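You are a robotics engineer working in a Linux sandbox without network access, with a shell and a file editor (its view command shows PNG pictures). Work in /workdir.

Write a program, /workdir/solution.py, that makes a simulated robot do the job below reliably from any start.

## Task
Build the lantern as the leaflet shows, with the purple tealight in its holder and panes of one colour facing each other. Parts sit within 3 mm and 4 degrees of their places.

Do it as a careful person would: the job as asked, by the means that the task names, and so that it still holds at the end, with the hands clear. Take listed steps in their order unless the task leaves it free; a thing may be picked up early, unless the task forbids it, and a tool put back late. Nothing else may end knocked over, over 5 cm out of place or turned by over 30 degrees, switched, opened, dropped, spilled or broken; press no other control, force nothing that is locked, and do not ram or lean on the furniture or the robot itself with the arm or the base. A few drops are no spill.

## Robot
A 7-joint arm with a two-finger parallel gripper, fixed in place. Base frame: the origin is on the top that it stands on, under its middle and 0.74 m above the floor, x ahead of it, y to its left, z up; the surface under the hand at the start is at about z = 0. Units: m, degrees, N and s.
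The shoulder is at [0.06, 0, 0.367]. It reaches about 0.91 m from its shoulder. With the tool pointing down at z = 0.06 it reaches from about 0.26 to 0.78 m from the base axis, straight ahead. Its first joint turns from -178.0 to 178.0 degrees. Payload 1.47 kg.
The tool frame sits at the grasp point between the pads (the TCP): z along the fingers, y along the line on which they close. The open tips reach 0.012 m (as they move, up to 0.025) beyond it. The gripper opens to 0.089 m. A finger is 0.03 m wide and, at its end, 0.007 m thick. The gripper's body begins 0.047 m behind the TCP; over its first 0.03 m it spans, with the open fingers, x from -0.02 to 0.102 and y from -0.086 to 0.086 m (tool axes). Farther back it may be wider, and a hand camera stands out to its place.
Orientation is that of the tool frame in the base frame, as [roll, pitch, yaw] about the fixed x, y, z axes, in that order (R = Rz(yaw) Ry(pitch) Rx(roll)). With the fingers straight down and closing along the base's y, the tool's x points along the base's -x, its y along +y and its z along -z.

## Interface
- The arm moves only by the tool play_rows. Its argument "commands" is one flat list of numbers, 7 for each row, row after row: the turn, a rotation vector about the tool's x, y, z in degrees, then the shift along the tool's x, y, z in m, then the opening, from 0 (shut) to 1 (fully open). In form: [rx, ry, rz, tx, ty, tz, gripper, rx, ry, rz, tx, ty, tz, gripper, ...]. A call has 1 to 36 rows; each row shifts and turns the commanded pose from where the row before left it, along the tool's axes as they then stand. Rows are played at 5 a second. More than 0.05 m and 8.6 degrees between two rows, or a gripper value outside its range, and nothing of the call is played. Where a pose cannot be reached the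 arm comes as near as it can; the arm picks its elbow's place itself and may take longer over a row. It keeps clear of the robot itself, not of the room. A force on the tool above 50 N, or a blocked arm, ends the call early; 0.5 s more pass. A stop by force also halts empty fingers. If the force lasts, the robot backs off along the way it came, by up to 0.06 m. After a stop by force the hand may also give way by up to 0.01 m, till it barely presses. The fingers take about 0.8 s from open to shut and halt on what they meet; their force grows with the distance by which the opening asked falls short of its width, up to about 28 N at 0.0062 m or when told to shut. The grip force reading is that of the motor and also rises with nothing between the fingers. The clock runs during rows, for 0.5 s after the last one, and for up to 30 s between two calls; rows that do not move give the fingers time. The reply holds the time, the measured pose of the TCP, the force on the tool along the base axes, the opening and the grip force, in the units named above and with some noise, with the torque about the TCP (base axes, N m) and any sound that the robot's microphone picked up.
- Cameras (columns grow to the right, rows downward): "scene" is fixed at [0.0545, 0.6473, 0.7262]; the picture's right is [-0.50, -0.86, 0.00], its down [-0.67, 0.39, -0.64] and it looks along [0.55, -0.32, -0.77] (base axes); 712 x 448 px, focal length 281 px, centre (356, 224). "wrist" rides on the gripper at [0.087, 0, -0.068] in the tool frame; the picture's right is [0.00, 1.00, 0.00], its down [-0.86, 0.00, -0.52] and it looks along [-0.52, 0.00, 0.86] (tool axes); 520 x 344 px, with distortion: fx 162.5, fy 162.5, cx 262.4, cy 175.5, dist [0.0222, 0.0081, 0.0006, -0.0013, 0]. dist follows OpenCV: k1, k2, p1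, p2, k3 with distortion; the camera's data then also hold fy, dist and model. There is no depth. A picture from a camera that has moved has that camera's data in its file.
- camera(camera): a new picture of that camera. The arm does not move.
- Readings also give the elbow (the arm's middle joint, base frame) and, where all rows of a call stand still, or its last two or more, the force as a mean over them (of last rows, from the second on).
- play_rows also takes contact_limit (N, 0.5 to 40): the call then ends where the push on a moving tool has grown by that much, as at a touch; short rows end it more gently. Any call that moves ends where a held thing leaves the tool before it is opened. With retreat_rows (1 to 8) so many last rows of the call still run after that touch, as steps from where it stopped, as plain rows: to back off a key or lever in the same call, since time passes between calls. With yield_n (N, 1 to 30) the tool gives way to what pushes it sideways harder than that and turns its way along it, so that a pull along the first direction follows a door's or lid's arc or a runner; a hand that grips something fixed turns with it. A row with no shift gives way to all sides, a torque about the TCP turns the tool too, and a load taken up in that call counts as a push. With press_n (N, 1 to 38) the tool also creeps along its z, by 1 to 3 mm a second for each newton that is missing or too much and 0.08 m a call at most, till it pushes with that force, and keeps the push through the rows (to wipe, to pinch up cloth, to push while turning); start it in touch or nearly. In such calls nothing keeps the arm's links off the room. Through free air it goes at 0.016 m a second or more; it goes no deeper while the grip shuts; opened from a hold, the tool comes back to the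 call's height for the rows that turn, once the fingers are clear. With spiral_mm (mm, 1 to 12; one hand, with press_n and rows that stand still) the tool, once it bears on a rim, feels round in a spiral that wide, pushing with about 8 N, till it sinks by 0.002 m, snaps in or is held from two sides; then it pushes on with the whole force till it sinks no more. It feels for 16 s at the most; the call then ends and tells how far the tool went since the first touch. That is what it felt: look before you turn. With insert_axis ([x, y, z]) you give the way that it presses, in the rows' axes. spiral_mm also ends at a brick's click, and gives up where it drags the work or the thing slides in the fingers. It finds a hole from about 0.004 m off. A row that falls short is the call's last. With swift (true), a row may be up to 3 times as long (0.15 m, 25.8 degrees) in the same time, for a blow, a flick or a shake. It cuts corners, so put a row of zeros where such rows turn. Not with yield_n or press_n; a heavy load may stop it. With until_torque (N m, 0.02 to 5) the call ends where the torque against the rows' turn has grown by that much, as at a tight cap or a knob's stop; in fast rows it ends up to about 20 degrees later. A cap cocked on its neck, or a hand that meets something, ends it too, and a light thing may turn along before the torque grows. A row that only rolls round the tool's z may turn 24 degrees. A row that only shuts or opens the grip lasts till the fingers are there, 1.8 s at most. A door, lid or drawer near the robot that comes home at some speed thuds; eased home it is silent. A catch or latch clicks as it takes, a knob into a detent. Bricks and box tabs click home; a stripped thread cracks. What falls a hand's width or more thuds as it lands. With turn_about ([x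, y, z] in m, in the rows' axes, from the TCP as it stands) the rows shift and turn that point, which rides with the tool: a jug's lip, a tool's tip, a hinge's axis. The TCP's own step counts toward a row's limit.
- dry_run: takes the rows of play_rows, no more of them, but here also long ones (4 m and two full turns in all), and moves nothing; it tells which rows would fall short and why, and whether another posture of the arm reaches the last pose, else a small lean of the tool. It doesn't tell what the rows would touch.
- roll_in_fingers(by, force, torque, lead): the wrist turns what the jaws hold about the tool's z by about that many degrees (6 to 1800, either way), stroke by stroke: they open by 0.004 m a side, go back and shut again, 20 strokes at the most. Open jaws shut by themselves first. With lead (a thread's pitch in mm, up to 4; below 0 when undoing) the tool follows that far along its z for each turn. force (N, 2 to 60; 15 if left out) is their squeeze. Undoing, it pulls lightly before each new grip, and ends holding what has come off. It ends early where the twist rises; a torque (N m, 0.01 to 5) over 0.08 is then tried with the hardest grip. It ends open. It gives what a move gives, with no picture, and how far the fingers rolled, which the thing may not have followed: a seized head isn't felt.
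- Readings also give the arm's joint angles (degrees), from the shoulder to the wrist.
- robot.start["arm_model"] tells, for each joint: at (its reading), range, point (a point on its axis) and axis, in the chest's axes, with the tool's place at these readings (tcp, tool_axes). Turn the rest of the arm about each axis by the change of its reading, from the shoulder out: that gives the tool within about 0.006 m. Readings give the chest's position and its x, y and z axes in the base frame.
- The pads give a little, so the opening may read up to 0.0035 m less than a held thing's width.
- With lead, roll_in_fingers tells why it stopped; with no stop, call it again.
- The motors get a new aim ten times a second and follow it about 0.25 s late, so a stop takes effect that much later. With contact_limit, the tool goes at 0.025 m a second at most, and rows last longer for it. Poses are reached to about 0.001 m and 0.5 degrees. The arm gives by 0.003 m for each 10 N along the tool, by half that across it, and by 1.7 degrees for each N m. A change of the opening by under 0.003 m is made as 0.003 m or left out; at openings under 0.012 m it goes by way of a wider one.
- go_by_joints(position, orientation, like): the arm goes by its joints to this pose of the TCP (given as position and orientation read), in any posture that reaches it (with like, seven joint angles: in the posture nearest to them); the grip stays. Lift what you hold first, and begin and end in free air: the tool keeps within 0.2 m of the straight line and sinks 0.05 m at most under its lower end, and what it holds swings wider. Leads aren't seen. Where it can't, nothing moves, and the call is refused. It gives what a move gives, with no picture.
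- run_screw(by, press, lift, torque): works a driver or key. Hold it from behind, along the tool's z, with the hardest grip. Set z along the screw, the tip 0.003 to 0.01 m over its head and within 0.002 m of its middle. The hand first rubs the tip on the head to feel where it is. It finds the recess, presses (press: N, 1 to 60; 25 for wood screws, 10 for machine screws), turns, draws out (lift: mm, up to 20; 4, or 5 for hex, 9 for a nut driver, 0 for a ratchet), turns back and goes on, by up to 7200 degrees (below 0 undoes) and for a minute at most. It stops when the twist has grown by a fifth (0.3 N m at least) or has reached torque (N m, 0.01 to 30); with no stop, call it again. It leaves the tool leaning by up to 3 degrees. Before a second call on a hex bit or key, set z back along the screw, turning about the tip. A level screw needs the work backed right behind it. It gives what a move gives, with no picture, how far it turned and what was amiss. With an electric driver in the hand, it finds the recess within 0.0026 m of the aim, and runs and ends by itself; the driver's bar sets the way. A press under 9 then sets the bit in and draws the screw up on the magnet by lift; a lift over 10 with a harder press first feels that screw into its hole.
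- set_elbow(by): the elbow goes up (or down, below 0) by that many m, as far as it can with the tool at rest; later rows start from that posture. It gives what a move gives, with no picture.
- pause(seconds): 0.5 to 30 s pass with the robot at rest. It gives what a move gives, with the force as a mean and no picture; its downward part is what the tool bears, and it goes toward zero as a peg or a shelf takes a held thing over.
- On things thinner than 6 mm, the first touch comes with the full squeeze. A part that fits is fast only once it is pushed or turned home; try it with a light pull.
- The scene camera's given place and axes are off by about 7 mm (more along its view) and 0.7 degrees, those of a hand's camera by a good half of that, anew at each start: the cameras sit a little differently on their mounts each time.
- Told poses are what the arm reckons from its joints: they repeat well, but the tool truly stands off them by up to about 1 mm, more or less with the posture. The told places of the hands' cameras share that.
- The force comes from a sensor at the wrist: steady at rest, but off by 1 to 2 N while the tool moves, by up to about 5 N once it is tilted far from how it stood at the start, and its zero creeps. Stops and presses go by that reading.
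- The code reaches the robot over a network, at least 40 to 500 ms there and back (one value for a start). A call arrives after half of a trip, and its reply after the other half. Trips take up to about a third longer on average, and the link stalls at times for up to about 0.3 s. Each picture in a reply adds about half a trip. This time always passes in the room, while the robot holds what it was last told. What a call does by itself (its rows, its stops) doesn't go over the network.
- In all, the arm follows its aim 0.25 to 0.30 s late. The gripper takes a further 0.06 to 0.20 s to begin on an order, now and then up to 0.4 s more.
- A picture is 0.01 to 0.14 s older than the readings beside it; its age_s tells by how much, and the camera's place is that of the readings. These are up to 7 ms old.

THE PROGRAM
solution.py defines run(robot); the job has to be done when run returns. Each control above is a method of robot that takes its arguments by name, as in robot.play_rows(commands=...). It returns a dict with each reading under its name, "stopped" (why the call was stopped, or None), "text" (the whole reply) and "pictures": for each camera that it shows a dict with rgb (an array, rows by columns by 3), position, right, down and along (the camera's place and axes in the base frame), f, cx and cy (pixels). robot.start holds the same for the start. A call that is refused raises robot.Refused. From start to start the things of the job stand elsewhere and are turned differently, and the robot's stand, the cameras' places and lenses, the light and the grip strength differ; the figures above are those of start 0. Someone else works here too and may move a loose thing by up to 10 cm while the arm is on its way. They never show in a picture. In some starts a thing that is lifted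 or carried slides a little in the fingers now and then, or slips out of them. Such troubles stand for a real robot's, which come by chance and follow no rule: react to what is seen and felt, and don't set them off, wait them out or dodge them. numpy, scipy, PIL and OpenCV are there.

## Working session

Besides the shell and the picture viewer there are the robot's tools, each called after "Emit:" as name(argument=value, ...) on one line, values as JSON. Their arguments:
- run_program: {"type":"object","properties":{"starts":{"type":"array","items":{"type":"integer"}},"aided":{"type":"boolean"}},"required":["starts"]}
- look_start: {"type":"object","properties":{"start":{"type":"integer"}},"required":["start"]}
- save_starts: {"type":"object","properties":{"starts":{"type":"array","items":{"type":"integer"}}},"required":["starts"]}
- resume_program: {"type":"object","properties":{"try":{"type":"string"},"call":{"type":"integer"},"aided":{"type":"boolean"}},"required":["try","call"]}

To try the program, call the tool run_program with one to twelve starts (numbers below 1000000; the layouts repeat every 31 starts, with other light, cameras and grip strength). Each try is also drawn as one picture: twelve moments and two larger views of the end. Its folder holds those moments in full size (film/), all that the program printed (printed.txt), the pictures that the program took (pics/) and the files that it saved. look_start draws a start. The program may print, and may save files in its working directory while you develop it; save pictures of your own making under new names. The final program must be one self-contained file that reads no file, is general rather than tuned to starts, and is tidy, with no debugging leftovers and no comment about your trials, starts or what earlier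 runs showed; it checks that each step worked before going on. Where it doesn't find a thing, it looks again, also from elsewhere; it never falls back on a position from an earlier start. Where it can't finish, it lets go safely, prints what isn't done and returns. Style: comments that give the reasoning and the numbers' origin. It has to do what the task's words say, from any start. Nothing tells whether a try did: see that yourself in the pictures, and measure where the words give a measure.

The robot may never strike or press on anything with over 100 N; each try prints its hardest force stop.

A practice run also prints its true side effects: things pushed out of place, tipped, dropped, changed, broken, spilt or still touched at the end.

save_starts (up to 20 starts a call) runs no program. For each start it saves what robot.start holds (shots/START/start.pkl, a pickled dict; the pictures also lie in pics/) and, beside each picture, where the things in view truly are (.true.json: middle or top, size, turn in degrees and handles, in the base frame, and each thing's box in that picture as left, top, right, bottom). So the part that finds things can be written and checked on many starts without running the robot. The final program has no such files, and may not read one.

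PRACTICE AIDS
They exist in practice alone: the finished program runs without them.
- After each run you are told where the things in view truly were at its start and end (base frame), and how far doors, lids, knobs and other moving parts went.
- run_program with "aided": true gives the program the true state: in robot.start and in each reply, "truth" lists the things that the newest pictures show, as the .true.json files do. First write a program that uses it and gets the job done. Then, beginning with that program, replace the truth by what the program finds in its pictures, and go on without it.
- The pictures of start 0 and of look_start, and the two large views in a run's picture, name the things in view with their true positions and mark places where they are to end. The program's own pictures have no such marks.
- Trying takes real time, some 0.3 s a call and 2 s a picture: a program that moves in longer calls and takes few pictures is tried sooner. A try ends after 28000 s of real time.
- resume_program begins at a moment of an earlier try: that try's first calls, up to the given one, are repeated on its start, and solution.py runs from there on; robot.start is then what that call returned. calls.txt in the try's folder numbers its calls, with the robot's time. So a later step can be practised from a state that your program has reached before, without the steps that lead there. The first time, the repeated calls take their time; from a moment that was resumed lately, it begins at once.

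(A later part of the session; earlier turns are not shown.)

```bash
cd /workdir && cat src/10_geometry.py src/20_arm.py
```

```text
import copy
import itertools
from collections import namedtuple
from operator import itemgetter

import cv2
import numpy as np
from scipy import ndimage
from scipy.spatial.transform import Rotation

MM = 0.001
by_cost = itemgetter(0)     # options are tuples that begin with their cost
by_share = itemgetter(1)    # a fit is a pose and the share of its edges that were found


class Trouble(Exception):
    """A step did not work; the message says what was seen or felt."""


# --------------------------------------------------------------------------
# Poses (4 x 4 matrices, metres and degrees) and boxes
# --------------------------------------------------------------------------

def shift(x=0.0, y=0.0, z=0.0):
    T = np.eye(4)
    T[:3, 3] = x, y, z
    return T


def turn(x=0.0, y=0.0, z=0.0):
    """The turn given by a rotation vector in degrees."""
    T = np.eye(4)
    T[:3, :3] = cv2.Rodrigues(np.radians(np.array([x, y, z], float)))[0]
    return T


def nudge(v):
    """A shift v[:3] and a turn v[3:] as one pose."""
    return shift(*v[:3]) @ turn(*v[3:6])


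def inverse(T):
    return np.linalg.inv(T)


def apply(T, points):
    return np.asarray(points) @ T[:3, :3].T + T[:3, 3]


def rotvec(T):
    return Rotation.from_matrix(T[:3, :3]).as_rotvec(degrees=True)


def wrap(angle, period=360.0):
    return (angle + period / 2) % period - period / 2


def unit(angle):
    return np.array([np.cos(np.radians(angle)), np.sin(np.radians(angle)), 0.0])


def bearing(v):
    return np.degrees(np.arctan2(v[1], v[0]))


def lean(T):
    """The angle between a pose's z axis and the vertical."""
    return np.degrees(np.arccos(np.clip(T[2, 2], -1, 1)))


def distance(A, B):
    return np.linalg.norm(A[:3, 3] - B[:3, 3])


def between(A, B, share):
    """The pose that lies this share of the way from A to B."""
    step = shift(*(share * (B - A)[:3, 3]))
    return step @ A @ turn(*(share * rotvec(inverse(A) @ B)))


def steps(A, B, step):
    """Poses from A to B, at most `step` and 6 degrees apart; the last one is B."""
    angle = np.linalg.norm(rotvec(inverse(A) @ B))
    count = int(max(distance(A, B) / step, angle / 6)) + 1
    return [between(A, B, (i + 1) / count) for i in range(count)]


def lattice(x, y, z):
    return np.stack(np.meshgrid(x, y, z, indexing="ij"), -1).reshape(-1, 3)


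def hand_down(heading, pitch=0.0):
    """Fingers down with the camera toward `heading`; pitch swings them toward the camera."""
    return turn(z=heading) @ turn(x=180) @ turn(y=pitch)


def box(x, y, z):
    """A box from its spans, as the matrix that maps the cube [-1, 1] onto it."""
    spans = np.array([x, y, z], float)
    return shift(*spans.mean(1)) @ np.diag([*np.ptp(spans, axis=1) / 2, 1.0])


def disc(radius, z):
    """Four boxes that together make the octagon round a disc."""
    side = radius * np.tan(np.pi / 8)
    return [turn(z=a) @ box((-radius, radius), (-side, side), z) for a in (0, 45, 90, 135)]


def clearance(boxes_a, boxes_b):
    """The least gap between two sets of boxes (separating axes; below 0 they overlap)."""
    A, B = np.asarray(boxes_a).reshape(-1, 4, 4), np.asarray(boxes_b).reshape(-1, 4, 4)
    apart = B[None, :, :3, 3] - A[:, None, :3, 3]
    reach = np.abs(A[:, None, :3, :3]).sum(3) + np.abs(B[None, :, :3, :3]).sum(3)
    i, j = np.nonzero((np.abs(apart) - reach).max(2) < 0.03)
    if len(i) == 0:
        return 0.03
    a, b = A[i, :3, :3].transpose(0, 2, 1), B[j, :3, :3].transpose(0, 2, 1)
    axes = np.concatenate([a, b, np.cross(a[:, :, None], b[:, None]).reshape(-1, 9, 3)], 1)
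    axes = axes / (np.linalg.norm(axes, axis=2, keepdims=True) + 1e-15)
    width = np.abs(axes @ np.concatenate([a, b], 1).transpose(0, 2, 1)).sum(2)
    gaps = np.abs(axes @ apart[i, j][:, :, None])[..., 0] - width
    return min(0.03, np.where(width > 1e-6, gaps, -1).max(1).min())


def corners(boxes):
    return np.vstack([apply(b, lattice((-1, 1), (-1, 1), (-1, 1))) for b in boxes])


def outside(points, boxes):
    """How far each point is outside the nearest of the boxes (below 0 inside)."""
    return np.min([((np.abs(apply(inverse(b), points)) - 1) * np.linalg.norm(b[:3, :3], axis=0)).max(1)
                   for b in boxes], 0)


def hidden(eye, points, boxes):
    """Which of the points lie behind one of the boxes, seen from `eye`."""
    if len(boxes) == 0:
        return np.zeros(len(points), bool)
    M = np.linalg.inv(np.asarray(boxes))
    start = (M[:, :3, :3] @ eye + M[:, :3, 3])[:, None]
    ray = (points - eye) @ M[:, :3, :3].transpose(0, 2, 1) + 1e-12
    t0, t1 = (-1 - start) / ray, (1 - start) / ray
    enter, leave = np.minimum(t0, t1).max(2), np.maximum(t0, t1).min(2)
    return ((enter < leave) & (enter > 0) & (enter < 0.985)).any(0)


# --------------------------------------------------------------------------
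# The robot
# --------------------------------------------------------------------------

FULL_GAP, FINGER_WIDTH = 0.089, 0.03

# The plate that carries the arm and the scene camera's pole, measured in the scene pictures.
PEDESTAL = [box((-0.145, 0.14), (-0.142, 0.22), (0.062, 0.102)),
            box((-0.01, 0.13), (-0.07, 0.07), (0.1, 0.45)),
            box((-0.15, -0.07), (0.12, 0.2), (0.1, 0.9))]


def fingertip(gap):
    """How far the tips reach beyond the TCP: they swing on 55 mm links, from 12 to 25 mm."""
    sideways = 0.0355 - (FULL_GAP - gap) / 2
    return np.sqrt(0.055 ** 2 - sideways ** 2) - 0.030


def hand_boxes(gap):
    """The hand's outline in the tool frame, from its data sheet and from side views of it."""
    tip, inner = fingertip(gap), gap / 2
    knuckle = 0.088 - 0.4 * (FULL_GAP - gap)
    finger = [box((-0.0155, 0.0155), (inner, inner + 0.007), (tip - 0.015, tip)),
              box((-0.017, 0.017), (inner, inner + 0.015), (tip - 0.067, tip - 0.015)),
              shift(0, inner + 0.015, tip - 0.044) @ turn(x=-35)           # the link flares out
              @ box((-0.018, 0.018), (0, 0.038), (-0.018, 0)),
              box((-0.018, 0.018), (inner, knuckle), (-0.095, tip - 0.065))]
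    return np.array(finger + [turn(z=180) @ b for b in finger] + [
        box((-0.024, 0.024), (-0.053, 0.053), (-0.08, -0.047)),      # body, front
        box((-0.034, 0.034), (-0.053, 0.053), (-0.13, -0.08)),       # body, back
        box((-0.04, 0.04), (-0.055, 0.055), (-0.3, -0.13)),          # flange and wrist
        box((-0.056, -0.03), (-0.017, 0.017), (-0.135, -0.078)),     # block behind the body
        box((0.03, 0.108), (-0.025, 0.025), (-0.135, -0.052))])      # camera and its strut


class Kinematics:
    """Joint angles for a tool pose, so that a move is known to be possible before it starts."""

    def __init__(self, start):
        model = start["arm_model"]
        self.at = np.array(model["at"])
        self.points = np.array(model["point"]) + start["chest position"]
        self.axes = np.array(model["axis"])
        self.limits = np.array(model["range"])
        self.tool = shift(*(np.array(model["tcp"]) + start["chest position"]))
        self.tool[:3, :3] = Rotation.from_matrix(np.transpose(model["tool_axes"])).as_matrix()
        self.shoulder = self.points[0]
        self.limits += 6.0, -6.0
        # The elbow is straight at 23 degrees, where the arm follows its rows badly; it has to
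        # fold almost to its stop for things beside the pedestal.
        self.limits[3] = 44.0, self.limits[3, 1] + 4.0
        self.limits[1, 0] = -50.0       # farther back, the elbow nears the pole behind the arm

    def azimuth(self, point):
        return bearing(np.asarray(point) - self.shoulder)

    def forward(self, joints):
        """The tool's pose, a point on each joint's axis, and these axes."""
        turns = Rotation.from_rotvec(self.axes * np.radians(joints - self.at)[:, None]).as_matrix()
        R, p, points, axes = np.eye(3), np.zeros(3), [], []
        for point, axis, step in zip(self.points, self.axes, turns):
            points.append(R @ point + p)
            axes.append(R @ axis)
            R = R @ step
            p = points[-1] - R @ point
        T = shift(*p)
        T[:3, :3] = R
        return T @ self.tool, np.array(points), np.array(axes)

    def forearm(self, joints):
        """A box round the forearm and the wrist's motor, which lie along the fifth joint's axis."""
        _, points, axes = self.forward(joints)
        T = shift(*points[5])
        T[:3, :3] = np.column_stack([axes[5], np.cross(axes[4], axes[5]), axes[4]])
        return T @ box((-0.06, 0.06), (-0.045, 0.045), (-0.25, 0.045))

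    def solve(self, T, seed=None):
        """Joint angles with the elbow up that keep clear of their limits, or None."""
        if seed is None:
            azimuth = self.azimuth(T[:3, 3] - 0.25 * T[:3, 2])
            seed = [azimuth, 10, 0, 115, 0, 55, wrap(azimuth - bearing(T[:3, 1]) - 90)]
        joints = np.array(seed, float)
        upright = np.array([0, 0, 1, 0, 1, 0, 0])     # joints 3 and 5 swing the elbow sideways
        for n in range(40):
            now, points, axes = self.forward(joints)
            twist = cv2.Rodrigues(T[:3, :3] @ now[:3, :3].T)[0][:, 0]
            error = np.r_[T[:3, 3] - now[:3, 3], 0.3 * twist]
            if np.linalg.norm(error) < 3e-4:
                break
            J = np.vstack([np.cross(axes, now[:3, 3] - points).T, 0.3 * axes.T])
            pseudo = J.T @ np.linalg.inv(J @ J.T + 1e-4 * np.eye(6))
            wish = -0.5 * upright * np.radians(joints) * (n < 8)
            step = np.degrees(pseudo @ (error - J @ wish) + wish)
            joints += step * min(1.0, 25 / (np.abs(step).max() + 1e-9))
        else:
            return None
        joints[6] = wrap(joints[6])
        inside = (joints > self.limits[:, 0]).all() and (joints < self.limits[:, 1]).all()
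        return joints if inside and abs(joints[2]) < 70 and abs(joints[4]) < 100 else None


class Arm:
    """Moves to absolute poses, by way of the robot's relative rows."""

    def __init__(self, robot):
        self.robot = robot
        self.kinematics = Kinematics(robot.start)
        self.reading = robot.start
        self.aim = self.pose
        self.opening = 1.0

    @property
    def pose(self):
        T = shift(*self.reading["position"])
        T[:3, :3] = Rotation.from_euler("xyz", self.reading["orientation"], degrees=True).as_matrix()
        return T

    @property
    def gap(self):
        return self.reading["finger_gap"]

    @property
    def joints(self):
        return np.array(self.reading["joint angles"])

    @property
    def load(self):
        """The force and the torque on the tool."""
        return np.r_[self.reading["force"], self.reading["wrist_torque"]]

    def follow(self, poses, **options):
        """Plays one row for each pose. Returns why the robot stopped, or None."""
        rows = []
        for before, after in zip([self.aim] + poses, poses):
            step = inverse(before) @ after
            rows.append([*rotvec(step), *step[:3, 3], self.opening])
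        for first in range(0, len(rows), 36):
            commands = [float(v) for row in rows[first:first + 36] for v in row]
            self.reading = self.robot.play_rows(commands=commands, **options)
            self.aim = poses[min(first + 36, len(rows)) - 1]
            stopped = self.reading["stopped"]
            if not stopped and "out of reach" in self.reading["text"]:
                stopped = "out of reach"
            if stopped:
                self.aim = self.pose
                return stopped
        return None

    def line(self, T, step=0.02, **options):
        return self.follow(steps(self.aim, T, step), **options)

    def swing(self, T, first, last, hop_size):
        """Goes to T along the straight line between two sets of joint angles.

        It goes in hops so short that the robot has no other way than the one that was checked.
        Rows may have left the arm in another posture; then it takes the first one in place.
        """
        hops = int(np.max(np.abs(last - first) / (1, 1, 1, 1, 1, 1, 2.7)) / hop_size) + 1
        for hop in range(int(np.abs(first - self.joints).max() < 20), hops + 1):
            like = first + (last - first) * hop / hops
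            goal = T if hop == hops else self.kinematics.forward(like)[0]
            angles = Rotation.from_matrix(goal[:3, :3]).as_euler("xyz", degrees=True)
            try:
                self.reading = self.robot.go_by_joints(
                    position=goal[:3, 3].tolist(), orientation=angles.tolist(), like=like.tolist())
                stopped = self.reading["stopped"]
                self.aim = self.pose if stopped else goal
            except self.robot.Refused:      # by its joints it keeps farther off the pedestal
                note("refused", like)
                stopped = self.line(goal)
            if stopped:
                return stopped
        return None

    def stand_up(self):
        """Leaves the start posture, which may have the wrist at its stop and the elbow aside."""
        self.line(shift(z=0.35 - self.aim[2, 3]) @ self.aim)
        self.line(self.aim @ turn(z=-self.joints[6] / 2))
        if abs(self.joints[2]) > 15:
            self.reading = self.robot.set_elbow(by=0.3)
            self.aim = self.pose

    def settle(self, T, point=(0, 0, 0), tolerance=0.35 * MM):
        """Nudges the tool until the readings put `point` of its frame over its place at T.

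        The joints stick and then jump by about 0.5 mm, so only half of the error is taken out
        at a time.
        """
        for _ in range(8):
            error = apply(self.pose, point) - apply(T, point)
            if np.linalg.norm(error[:2]) < tolerance and abs(error[2]) < 2 * tolerance:
                break
            self.aim = between(T, self.pose, 0.5)
            self.line(T, step=0.004)

    def grip(self, gap):
        self.opening = float(np.clip(gap / FULL_GAP, 0, 1))
        return self.follow([self.aim] * 2)
```

```bash
cd /workdir && cat src/30_view.py src/40_parts.py
```

```text
# --------------------------------------------------------------------------
# Pictures, and fitting a part's edges to them
# --------------------------------------------------------------------------

def camera_pose(picture):
    T = shift(*picture["position"])
    axes = np.column_stack([picture["right"], picture["down"], picture["along"]])
    T[:3, :3] = Rotation.from_matrix(axes).as_matrix()
    return T


class View:
    """A picture, where it was taken from, and the boxes of the hand that stood in it."""

    def __init__(self, picture, tool, gap, mount_error):
        self.rgb = picture["rgb"].astype(np.float32)
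        self.told = camera_pose(picture)
        self.tool = tool
        self.hand = tool @ hand_boxes(gap)[:-1]
        self.mount_error = mount_error      # shared by all views of one camera
        self.focal = np.array([picture["f"], picture.get("fy", picture["f"])])
        self.centre = np.array([picture["cx"], picture["cy"]])
        self.distortion = np.array(picture.get("dist", np.zeros(5)), float)

    @property
    def pose(self):
        return self.told @ nudge(self.mount_error)

    @property
    def eye(self):
        return self.pose[:3, 3]

    @property
    def pinhole(self):
        return np.vstack([np.c_[np.diag(self.focal), self.centre], (0, 0, 1)])

    def unhidden(self, boxes):
        """A picture without distortion that is 0 on the hand and on the boxes, and else 1."""
        rows, columns = self.rgb.shape[:2]
        pixels = lattice(np.arange(0.5, columns, 2), np.arange(0.5, rows, 2), 1.0)
        far = apply(self.pose, 2 * pixels @ inverse(self.pinhole).T)
        shown = ~hidden(self.eye, far, [*self.hand, *boxes]).reshape(-1, (rows + 1) // 2).T
        return cv2.resize(shown.astype(np.float32), (columns, rows))

    def moved(self, tool):
        """The same camera with the hand at another pose, to tell what it would see from there."""
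        other, step = copy.copy(self), tool @ inverse(self.tool)
        other.tool, other.told, other.hand = tool, step @ self.told, step @ self.hand
        return other

    def project(self, points):
        T = self.pose
        local = (np.asarray(points) - T[:3, 3]) @ T[:3, :3]
        depth = np.maximum(local[..., 2], 1e-3)
        x, y = local[..., 0] / depth, local[..., 1] / depth
        k1, k2, p1, p2, k3 = self.distortion
        r = np.minimum(x * x + y * y, 6.0)      # beyond the corners the lens model folds back
        radial = 1 + r * (k1 + r * (k2 + r * k3))
        bent = np.stack([x * radial + 2 * p1 * x * y + p2 * (r + 2 * x * x),
                         y * radial + 2 * p2 * x * y + p1 * (r + 2 * y * y)], -1)
        return bent * self.focal + self.centre

    def colours(self, points):
        pixels = self.project(points)
        return np.stack([ndimage.map_coordinates(self.rgb[..., c], [pixels[..., 1], pixels[..., 0]],
                                                 order=1) for c in range(3)], -1)

    def sees(self, points, boxes=()):
        """Which points are in the picture and behind neither the hand nor the boxes."""
        pixels = self.project(points)
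        inside = ((pixels > 4) & (pixels < np.array(self.rgb.shape[1::-1]) - 5)).all(1)
        inside &= (points - self.eye) @ self.pose[:3, 2] > 0.01
        return inside & ~hidden(self.eye, points, [*self.hand, *boxes])


def box_edges(body, eye, spacing, keep=0.9):
    """Points on the edges of a box that show from `eye`: rows of [point, tangent, outward].

    `outward` points off the box along its outline, and is zero on a crease between two faces.
    """
    local = apply(inverse(body), eye)
    half = np.linalg.norm(body[:3, :3], axis=0)
    axes = body[:3, :3] / half
    rows = []
    for along in range(3):
        i, j = (along + 1) % 3, (along + 2) % 3
        count = max(2, int(2 * keep * half[along] / spacing))
        spots = np.linspace(-1, 1, count + 1) * min(keep, 1 - MM / half[along])
        for si, sj in itertools.product((-1, 1), repeat=2):
            front_i, front_j = si * local[i] > 1, sj * local[j] > 1
            if not (front_i or front_j):
                continue
            points = np.zeros((count + 1, 3))
            points[:, along], points[:, i], points[:, j] = spots, si, sj
            outward = sj * axes[:, j] * (not front_j) + si * axes[:, i] * (not front_i)
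            rows.append(np.c_[apply(body, points), np.tile([*axes[:, along], *outward], (count + 1, 1))])
    return np.vstack(rows)


def ring_edges(radius, z, eye=None, side=0, count=36, outward=1.0):
    """Points on a circle, all of it or its half toward (side 1) or away from (side -1) `eye`."""
    angle = np.linspace(0, 2 * np.pi, count, endpoint=False)
    radial = np.c_[np.cos(angle), np.sin(angle), 0 * angle]
    rows = np.c_[radius * radial + (0, 0, z), np.cross((0, 0, 1), radial), outward * radial]
    return rows[side * (radial @ eye - radius) > 0.02] if side else rows


def find_edges(view, T, rows, tone, reach):
    """Looks across each model edge, `reach` pixels either way, for the edge in the picture.

    Returns the pixels found, the directions looked along, and a weight (0 where none is).
    `tone` is a mix of red, green and blue that is higher on the part than beside it.
    """
    world = apply(T, rows[:, :3])
    pixels = view.project(world)
    along, outward = (view.project(world + 1e-4 * rows[:, k:k + 3] @ T[:3, :3].T) - pixels
                      for k in (3, 6))
    normal = along[:, ::-1] * (1, -1) / (np.linalg.norm(along, axis=1, keepdims=True) + 1e-12)
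    normal *= np.where((normal * outward).sum(1) < 0, -1, 1)[:, None]
    offsets = np.arange(-reach - 0.75, reach + 0.8, 0.25)
    grid = (pixels[:, None] + offsets[:, None] * normal[:, None]).astype(np.float32)
    profile = cv2.remap(view.rgb, grid[..., 0], grid[..., 1], cv2.INTER_CUBIC)
    drop, offsets = profile[:, :-4] - profile[:, 4:], offsets[2:-2]
    strength = np.linalg.norm(drop, axis=2)
    if tone is not None:
        outline = rows[:, 6:].any(1)
        strength[outline] = drop[outline] @ np.array(tone) / np.linalg.norm(tone)
    before, middle, after = strength[:, :-2], strength[:, 1:-1], strength[:, 2:]
    # Grain gives steps of about 3 grey levels a pixel; a real edge has 5 or more.
    peaks = np.where((middle >= before) & (middle > after) & (middle > 5), middle, 0)
    best = np.argmax(np.sqrt(peaks) * np.exp(-0.5 * (offsets[1:-1] / reach) ** 2), 1)
    a, b, c, peak = (v[np.arange(len(rows)), best] for v in (before, middle, after, peaks))
    offset = offsets[1:-1][best] + 0.125 * np.clip((a - c) / np.minimum(a - 2 * b + c, -1e-6), -1, 1)
    return pixels + offset[:, None] * normal, normal, np.minimum(peak / 15, 1)


def solve_robustly(residuals, x, spread, scale):
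    """A few Gauss-Newton steps with Cauchy weights, and a pull toward x = 0 by `spread`."""
    for _ in range(3):
        errors, weights = residuals(x)
        J = np.column_stack([(residuals(x + d)[0] - errors) * 100 for d in np.diag(spread) / 100])
        weights = weights / (1 + (errors / scale) ** 2)
        H = J.T @ (J * weights[:, None]) + np.eye(len(x))
        x = x - spread * np.linalg.solve(H, J.T @ (weights * errors) + x / spread)
    return x


def shown_edges(kind, T, view, screens):
    """The points on a part's edges that a view shows."""
    rows = kind.edges(apply(inverse(T), view.eye))
    return rows[view.sees(apply(T, rows[:, :3]), screens)]


# How many pixels to look for an edge, round by round. A pixel is 1.2 mm in a close look.
TIGHT, NARROW, WIDE = (3, 2, 1.5), (5, 3, 2, 1.5), (10, 6, 4, 3, 2, 1.5, 1.5)


def fit(kind, guess, views, spread, screens=(), reaches=NARROW, pivot=None, mount_spread=None):
    """Fits a part's pose to its edges in the views; returns it and the share of edges found.

    `spread` tells how far the guess may be off along and about the axes of `pivot` (m and
    degrees; the part's middle if left out); `screens` are boxes that may hide it. With
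    `mount_spread`, the error of the camera's told place is fitted too, and kept.
    """
    spread = np.r_[spread, mount_spread] if mount_spread else np.array(spread, float)
    pivot = guess @ shift(z=kind.middle) if pivot is None else pivot
    mount_error, on_pivot = views[0].mount_error, inverse(pivot) @ guess
    x = np.r_[np.zeros(6), mount_error][:len(spread)]

    def placed(x):
        if mount_spread:
            mount_error[:] = x[6:]
        return pivot @ nudge(x) @ on_pivot

    def residuals(x):
        T = placed(x)
        errors = [((view.project(apply(T, points)) - pixels) * normal).sum(1)
                  for view, points, pixels, normal, _ in found]
        return np.concatenate(errors), np.concatenate([f[4] for f in found])

    for reach in reaches:
        T, found = placed(x), []
        for view in views:
            rows = shown_edges(kind, T, view, screens)
            if len(rows):
                found.append((view, rows[:, :3], *find_edges(view, T, rows, kind.tone, reach)))
        if sum(len(f[1]) for f in found) < 12:
            return guess, 0.0
        x = solve_robustly(residuals, x, spread, reach / 4)
    errors, weights = residuals(x)
    return placed(x), float(np.mean((np.abs(errors) < 0.7) & (weights > 0)))


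# --------------------------------------------------------------------------
# The kit. Sizes were measured in close-ups; each part's origin is the middle of its underside.
# --------------------------------------------------------------------------

DARK = (-1.0, -1.0, -1.0)
CORNER = 0.046          # the posts stand this far from the lantern's middle, both ways
QUARTERS = (0, 90, 180, 270)
ALL_ROUND = range(0, 360, 15)
SLIGHT = (0, 10, -10, 20, -20, 30, -30)
STEEP = (*SLIGHT, 40, 50, 60)       # the other way, the camera meets the table at 35 degrees

# The tool's pose in a part's frame, what the jaws close on, their gap going in, and a cost.
Grip = namedtuple("Grip", "pose width opening cost")


def grips(places, width, pitches, spare=0.010, cost=0.0):
    """Grips with the jaws along y of each place, and the fingers' lowest corner level with it.

    The more the hand is pitched, the nearer that corner comes to the place, so that the pads
    cover the part as far down as they do with an upright hand.
    """
    found = []
    for place, pitch in itertools.product(places, pitches):
        corner = np.copysign(FINGER_WIDTH / 2, pitch)
        aside = corner * max(0.0, 1 - abs(pitch) / 45) ** 2
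        pose = place @ shift(x=-aside) @ hand_down(0, pitch) @ shift(corner, 0, -fingertip(width))
        found.append(Grip(pose, width, min(FULL_GAP, width + 2 * spare), cost + abs(pitch) / 10))
    return found


def turned(angles, pose=np.eye(4)):
    return [turn(z=angle) @ pose for angle in angles]


def crosswise(faces, depth):
    """Places `depth` behind the middle plane of a lying part, for a hand that faces either way."""
    return [face @ way for face in faces for way in turned((0, 180), shift(z=-depth))]


def fitting(boxes, choices):
    """The grips with which a part stays 3 mm clear of the hand's body and its inner links."""
    def palm(gap):
        return [*hand_boxes(gap)[8:], box((-0.018, 0.018), (-0.05, 0.05), (-0.06, fingertip(gap) - 0.048))]

    return [grip for grip in choices if clearance(boxes, grip.pose @ palm(grip.opening)) > 0.003]


def outline_edges(body, eye, spacing):
    rows = box_edges(body, eye, spacing)
    return rows[rows[:, 6:].any(1)]


class Kind:
    """What is known of one sort of thing.

    boxes     its outline, for finding it and for keeping clear of it
    material  its colour; `tone` is a mix of red, green and blue that is higher on it than round it
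    tilts     the angles about its x at which it may lie; `yaws` and `levels` give the rest
    spread    how far a pose found by colour may be off, along and about its own axes
    alike     the turns about its z that leave it the same; `flip` does so end over end
    footing   the piece of rack that holds it while it stands, with its foot at the height `racked`
    play      how far it may sit off its place in the lantern, along and about its own axes
    proof     the share of its edges that has to be found there: between that by chance and in truth
    entry     how far it goes into its seat from the first touch
    slack     how far short of its seat it may stop and yet be in, since it can slide in the fingers
    push      the force in N at which lowering it ends
    lift      how far it is raised before it is carried off
    drops     the heights over its seat from which it may be let go
    stands    the tilts at which it may be set down to be gripped anew
    """
    lift, drops, stands = 0.035, (0.0,), (0,)
    count, tone, footing, flip, alike, push = 1, None, None, None, (0,), 4
    tilts, yaws, levels = (0,), (0,), (0, 0.01, 0.022)
    spread = (0.006, 0.006, 0.006, 10, 10, 6)
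    racked, play, proof = None, (0.0005, 0.0005, 0.0002, 0.3, 0.3, 0.3), 0.55

    @property
    def middle(self):
        return self.height / 2

    def tilted(self, x=0.0, y=0.0):
        """A turn about its middle."""
        return shift(z=self.middle) @ turn(x, y) @ shift(z=-self.middle)

    def resting(self, tilt, yaw=0.0):
        """Its pose with its middle over the origin and its lowest corner at z = 0."""
        T = turn(z=yaw) @ self.tilted(tilt)
        return shift(z=-corners(T @ np.array(self.boxes))[:, 2].min()) @ T


class Leaflet(Kind):
    """A card that faces its own -y and leans back on a stand."""
    name, height, material, tone = "leaflet", 0.265, "paper", (1.0, 0, 0)
    boxes = [shift(y=-0.07) @ turn(x=-28) @ box((-0.21, 0.21), (0, 0.006), (0, 0.3))]
    footing = box((-0.21, 0.21), (-0.06, 0.125), (0, 0.012))
    yaws, levels, spread = range(-130, -49, 4), (0,), (0.02, 0.02, 0.0005, 0.1, 0.1, 6)

    def edges(self, eye):
        return outline_edges(self.boxes[0], eye, 0.015)


class Board(Kind):
    name, count, height, material, tone = "board", 2, 0.009, "pine", (1.0, 0, -1.0)
    boxes = [box((-0.11, 0.11), (-0.13, 0.13), (0, 0.009))]
    yaws, levels, spread = range(0, 180, 5), (0,), (0.02, 0.02, 0.0002, 0.05, 0.05, 5)

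    def edges(self, eye):
        return outline_edges(self.boxes[0], eye, 0.012)


class Base(Kind):
    name, height, material, tone = "base", 0.026, "slate", DARK
    boxes = [box((-0.063, 0.063), (-0.063, 0.063), (0.004, 0.026))]     # it stands on 4 mm feet
    yaws, levels, spread = range(0, 90, 6), (0.004,), (0.01, 0.01, 0.0002, 0.05, 0.05, 5)

    def edges(self, eye):
        return box_edges(self.boxes[0], eye, 0.006)


class Lantern(Base):
    """The room that the whole lantern takes, to aim the camera at."""
    name, height = "lantern", 0.14
    boxes = [box((-0.063, 0.063), (-0.063, 0.063), (0, 0.14))]


class Disc(Kind):
    """A round part. Upside down, it is stood on its rim first, and turned on from there."""
    alike, tilts, stands, yaws = ALL_ROUND, (0, 90), (0, 90), range(0, 180, 20)

    def __init__(self, diameter, tips):
        self.boxes = disc(diameter / 2, (0, self.height))
        upside_down = shift(z=self.height - 0.003) @ turn(x=180)
        self.grips = (grips(turned(ALL_ROUND, shift(z=tips)), diameter, STEEP)
                      + grips(turned(ALL_ROUND, upside_down), diameter, STEEP))


class Holder(Disc):
    name, height, material, tone = "holder", 0.014, "brass", (0.35, 0.35, -1.0)
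    entry, slack = 0.004, 0.012     # too shallow a seat to be told by touch

    def edges(self, eye):
        rim = ring_edges(0.023, self.height, count=48)
        far_rim = rim[rim[:, 6:] @ eye < 0.023]
        return np.vstack([far_rim, ring_edges(0.023, 0, eye, 1, count=48),
                          ring_edges(0.0195, 0.006, eye, -1, outward=0)])


class Tealight(Disc):
    name, height, material, tone = "tealight", 0.015, "purple", (0.3, -1.0, 0.7)
    entry, slack = 0.008, 0.0055

    def edges(self, eye):
        return ring_edges(0.0185, self.height)


class Post(Kind):
    """Its grooves face its own -x and -y."""
    name, count, height, material, tone = "post", 4, 0.13, "walnut", DARK
    entry, slack, push = 0.016, 0.008, 9    # it takes some force to slide down the socket's chamfer
    boxes = [box((-0.008, 0.008), (-0.008, 0.008), (0, 0.13))]
    footing = box((-0.016, 0.016), (-0.016, 0.016), (-0.01, 0.015))
    racked, play, proof = 0.011, (0.0001, 0.0001, 0.0001, 1, 1, 0.3), 0.5
    flip, stands = shift(z=0.13) @ turn(*180 * unit(45)), (0, 90)
    tilts, yaws = range(0, 91, 15), range(0, 360, 8)
    grips = grips(turned(QUARTERS, shift(z=0.1)), 0.016, SLIGHT) + [
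        grip for z, cost in ((0.105, 2), (0.12, 4), (0.085, 4), (0.065, 5))
        for grip in grips(crosswise(turned(QUARTERS, shift(z=z) @ turn(y=90)), 0.006), 0.016, STEEP, cost=cost)]
    grips = fitting(boxes, grips)

    def edges(self, eye):
        return outline_edges(self.boxes[0], eye, 0.003)


class Pane(Kind):
    """Taken by its faces, or by its long edges where it has fallen flat."""
    count, height, alike = 2, 0.105, (0, 180)
    entry, slack = 0.114, 0.024
    drops = 0.0, 0.035, 0.05, 0.065     # held by its edges, it has to slide the last of its way
    boxes = [box((-0.042, 0.042), (-0.0015, 0.0015), (0, 0.105))]
    footing = box((-0.047, 0.047), (-0.009, 0.009), (-0.01, 0.018))
    racked = 0.009
    flip, stands = shift(z=0.105) @ turn(y=180), (90,)
    tilts, yaws = range(0, 91, 15), range(0, 360, 8)
    grips = grips(turned(alike, shift(z=0.08)), 0.003, SLIGHT) + [
        grip for z, cost in ((0.088, 7), (0.07, 8), (0.0525, 9)) for depth, more in ((0.007, 0), (0.0015, 2))
        for grip in grips(crosswise(turned((0, 180), shift(z=z) @ turn(x=90) @ turn(z=90)), depth),
                          0.084, STEEP, cost=cost + more)]
    grips = fitting(boxes, grips)

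    def __init__(self, colour, tone):
        self.name, self.material, self.tone = colour + " pane", colour, tone

    def edges(self, eye):
        return outline_edges(self.boxes[0], eye, 0.004)


class Frame(Kind):
    """Wider than the jaws, so it is taken by a wall, with one finger in its round hole."""
    name, height, material, tone = "top frame", 0.011, "walnut", DARK
    entry, slack, push = 0.009, 0.005, 8
    lift = 0.022        # it may lie partly under the pedestal's plate
    slab = box((-0.062, 0.062), (-0.062, 0.062), (0, 0.011))
    boxes = turned(QUARTERS, box((-0.062, 0.062), (0.028, 0.062), (0, 0.011)))
    alike, yaws, levels = QUARTERS, range(0, 90, 6), (0, 0.012, 0.024, 0.135)
    # The finger has to be in the middle of the hole, or it wedges the frame askew. On its board
    # the frame lies on 7 mm rails, so the tips can pass its underside.
    grips = [Grip(wall @ hand_down(heading, pitch) @ shift(z=depth - fingertip(0.038)), 0.038, 0.048, cost)
             for wall in turned(QUARTERS, shift(0, 0.043, 0.0055)) for heading in (0, 180)
             for pitch, depth, cost in ((0, 0.0075, 0), (0, 0.0035, 2), (10, 0.0065, 3), (-10, 0.0065, 3),
                                        (10, 0.002, 6), (-10, 0.002, 6), (20, 0.0045, 7), (-20, 0.0045, 7))]

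    def edges(self, eye):
        return np.vstack([box_edges(self.slab, eye, 0.006), ring_edges(0.028, 0.011, outward=0)])


class Cap(Kind):
    name, height, material = "cap", 0.045, "copper"
    entry, slack, push = 0.007, 0.005, 8        # this push also presses the frame home
    boxes = disc(0.038, (0, 0.024)) + disc(0.009, (0.024, 0.045))
    alike, levels = ALL_ROUND, (0, 0.01, 0.022, 0.137)
    grips = grips(turned(ALL_ROUND, shift(z=0.029)), 0.02, STEEP)

    def edges(self, eye):
        rim, side = ring_edges(0.038, 0.0085), unit(bearing(eye) + 90)
        knob = [(*(0.01 * way + (0, 0, z)), 0, 0, 1, *way)
                for way in (side, -side) for z in np.linspace(0.031, 0.04, 4)]
        return np.vstack([rim[rim[:, 6:] @ unit(bearing(eye)) > -0.8],      # the knob hides the rest
                          knob, ring_edges(0.0085, 0.0445, eye, -1, count=20)])


LEAFLET, BOARD, BASE, LANTERN = Leaflet(), Board(), Base(), Lantern()
# The fingertips stay 1 mm above the rim of the recess that each disc goes into.
HOLDER, TEALIGHT = Holder(0.046, tips=0.005), Tealight(0.038, tips=0.008)
POST, FRAME, CAP = Post(), Frame(), Cap()
ORANGE, GREEN = Pane("orange", (0.4, 0.0, -1.0)), Pane("green", (-1.0, 0.2, 0.0))


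class Part:
    """One thing, where it was last seen, and its place in the lantern once it has been given one."""

    def __init__(self, kind, pose, place=None):
        self.kind, self.pose, self.place = kind, pose, place

    @property
    def boxes(self):
        return list(self.pose @ np.array(self.kind.boxes))

    @property
    def footing(self):
        standing = self.kind.footing is not None and lean(self.pose) < 6
        return [self.pose @ self.kind.footing] if standing else []

    @property
    def middle(self):
        return apply(self.pose, (0, 0, self.kind.middle))

    @property
    def poses(self):
        """Its pose, and the one end over end if that leaves it the same."""
        return [self.pose] if self.kind.flip is None else [self.pose, self.pose @ self.kind.flip]

    def level(self):
        """Lays it exactly on the table or a board, if it is seen to lie there within 2.5 mm."""
        axis = np.argmax(np.abs(self.pose[2, :3]))
        tilt = np.degrees(np.cross(self.pose[:3, axis] * np.sign(self.pose[2, axis]), (0, 0, 1)))
        flat = shift(*self.middle) @ turn(*tilt) @ shift(*-self.middle)
        seen = corners(self.boxes)
        for height in (0, BOARD.height):
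            step = shift(z=height - apply(flat, seen)[:, 2].min()) @ flat
            if np.abs(apply(step, seen) - seen).max() < 0.0025 and seen[:, 2].max() < 0.06:
                self.pose = step @ self.pose
                return
        self.pose = shift(z=max(0.0, -seen[:, 2].min() - MM)) @ self.pose


def leaflet_places():
    """Every part's place in the base's frame, in the leaflet's order."""
    sockets = turned(QUARTERS, shift(CORNER, CORNER, 0.010))
    sides = turned(QUARTERS, shift(0, CORNER, 0.026))
    steps = {HOLDER: [shift(z=0.022)], TEALIGHT: [shift(z=0.028)], POST: sockets, ORANGE: sides[::2],
             GREEN: sides[1::2], FRAME: [shift(z=0.131)], CAP: [shift(z=0.1355)]}
    return [Part(kind, pose) for kind, poses in steps.items() for pose in poses]


def carried(kind, grip):
    """A held part's boxes in the tool's frame."""
    return inverse(grip.pose) @ np.array(kind.boxes)


def opaque(parts):
    """The boxes that hide what is behind them; panes are seen through."""
    return [b for part in parts if not isinstance(part.kind, (Pane, Board)) for b in part.boxes]


def face_grooves(pose, views, others):
    """Turns a post's pose by quarters so that its -x and -y are the faces with the dark stripe.

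    Also returns how clear that is: the stripe's depth on the less clear pair of faces.
    """
    along = np.linspace(0.03, 0.115, 12)
    stripes = np.zeros((4, 2))
    for view, (face, angle) in itertools.product(views, enumerate(QUARTERS)):
        T = pose @ turn(z=angle)
        eye = apply(inverse(T), view.eye)
        square_on = eye[0] / np.hypot(*eye[:2])
        middle, left, right = (apply(T, lattice(0.008, y, along)) for y in (0, -0.005, 0.005))
        seen = view.sees(middle, others)
        if square_on > 0.4 and seen.any():
            middle, left, right = (view.colours(p[seen]).sum(1) for p in (middle, left, right))
            darker = np.median(1 - middle / np.minimum(left, right).clip(1))
            stripes[face] += np.array([darker, 1]) * seen.sum() * square_on ** 2
    # One of two opposite faces has a groove; it reads 30 to 60 % darker, a plain face 0 %.
    grooved = (stripes[:, 0] - 0.12 * stripes[:, 1]) / (stripes[:, 1] + 2)
    score = [grooved[(k + 2) % 4] + grooved[(k + 3) % 4] - grooved[k] - grooved[(k + 1) % 4]
             for k in range(4)]
    return pose @ turn(z=90 * np.argmax(score)), np.abs(grooved[:2] - grooved[2:]).min()
```

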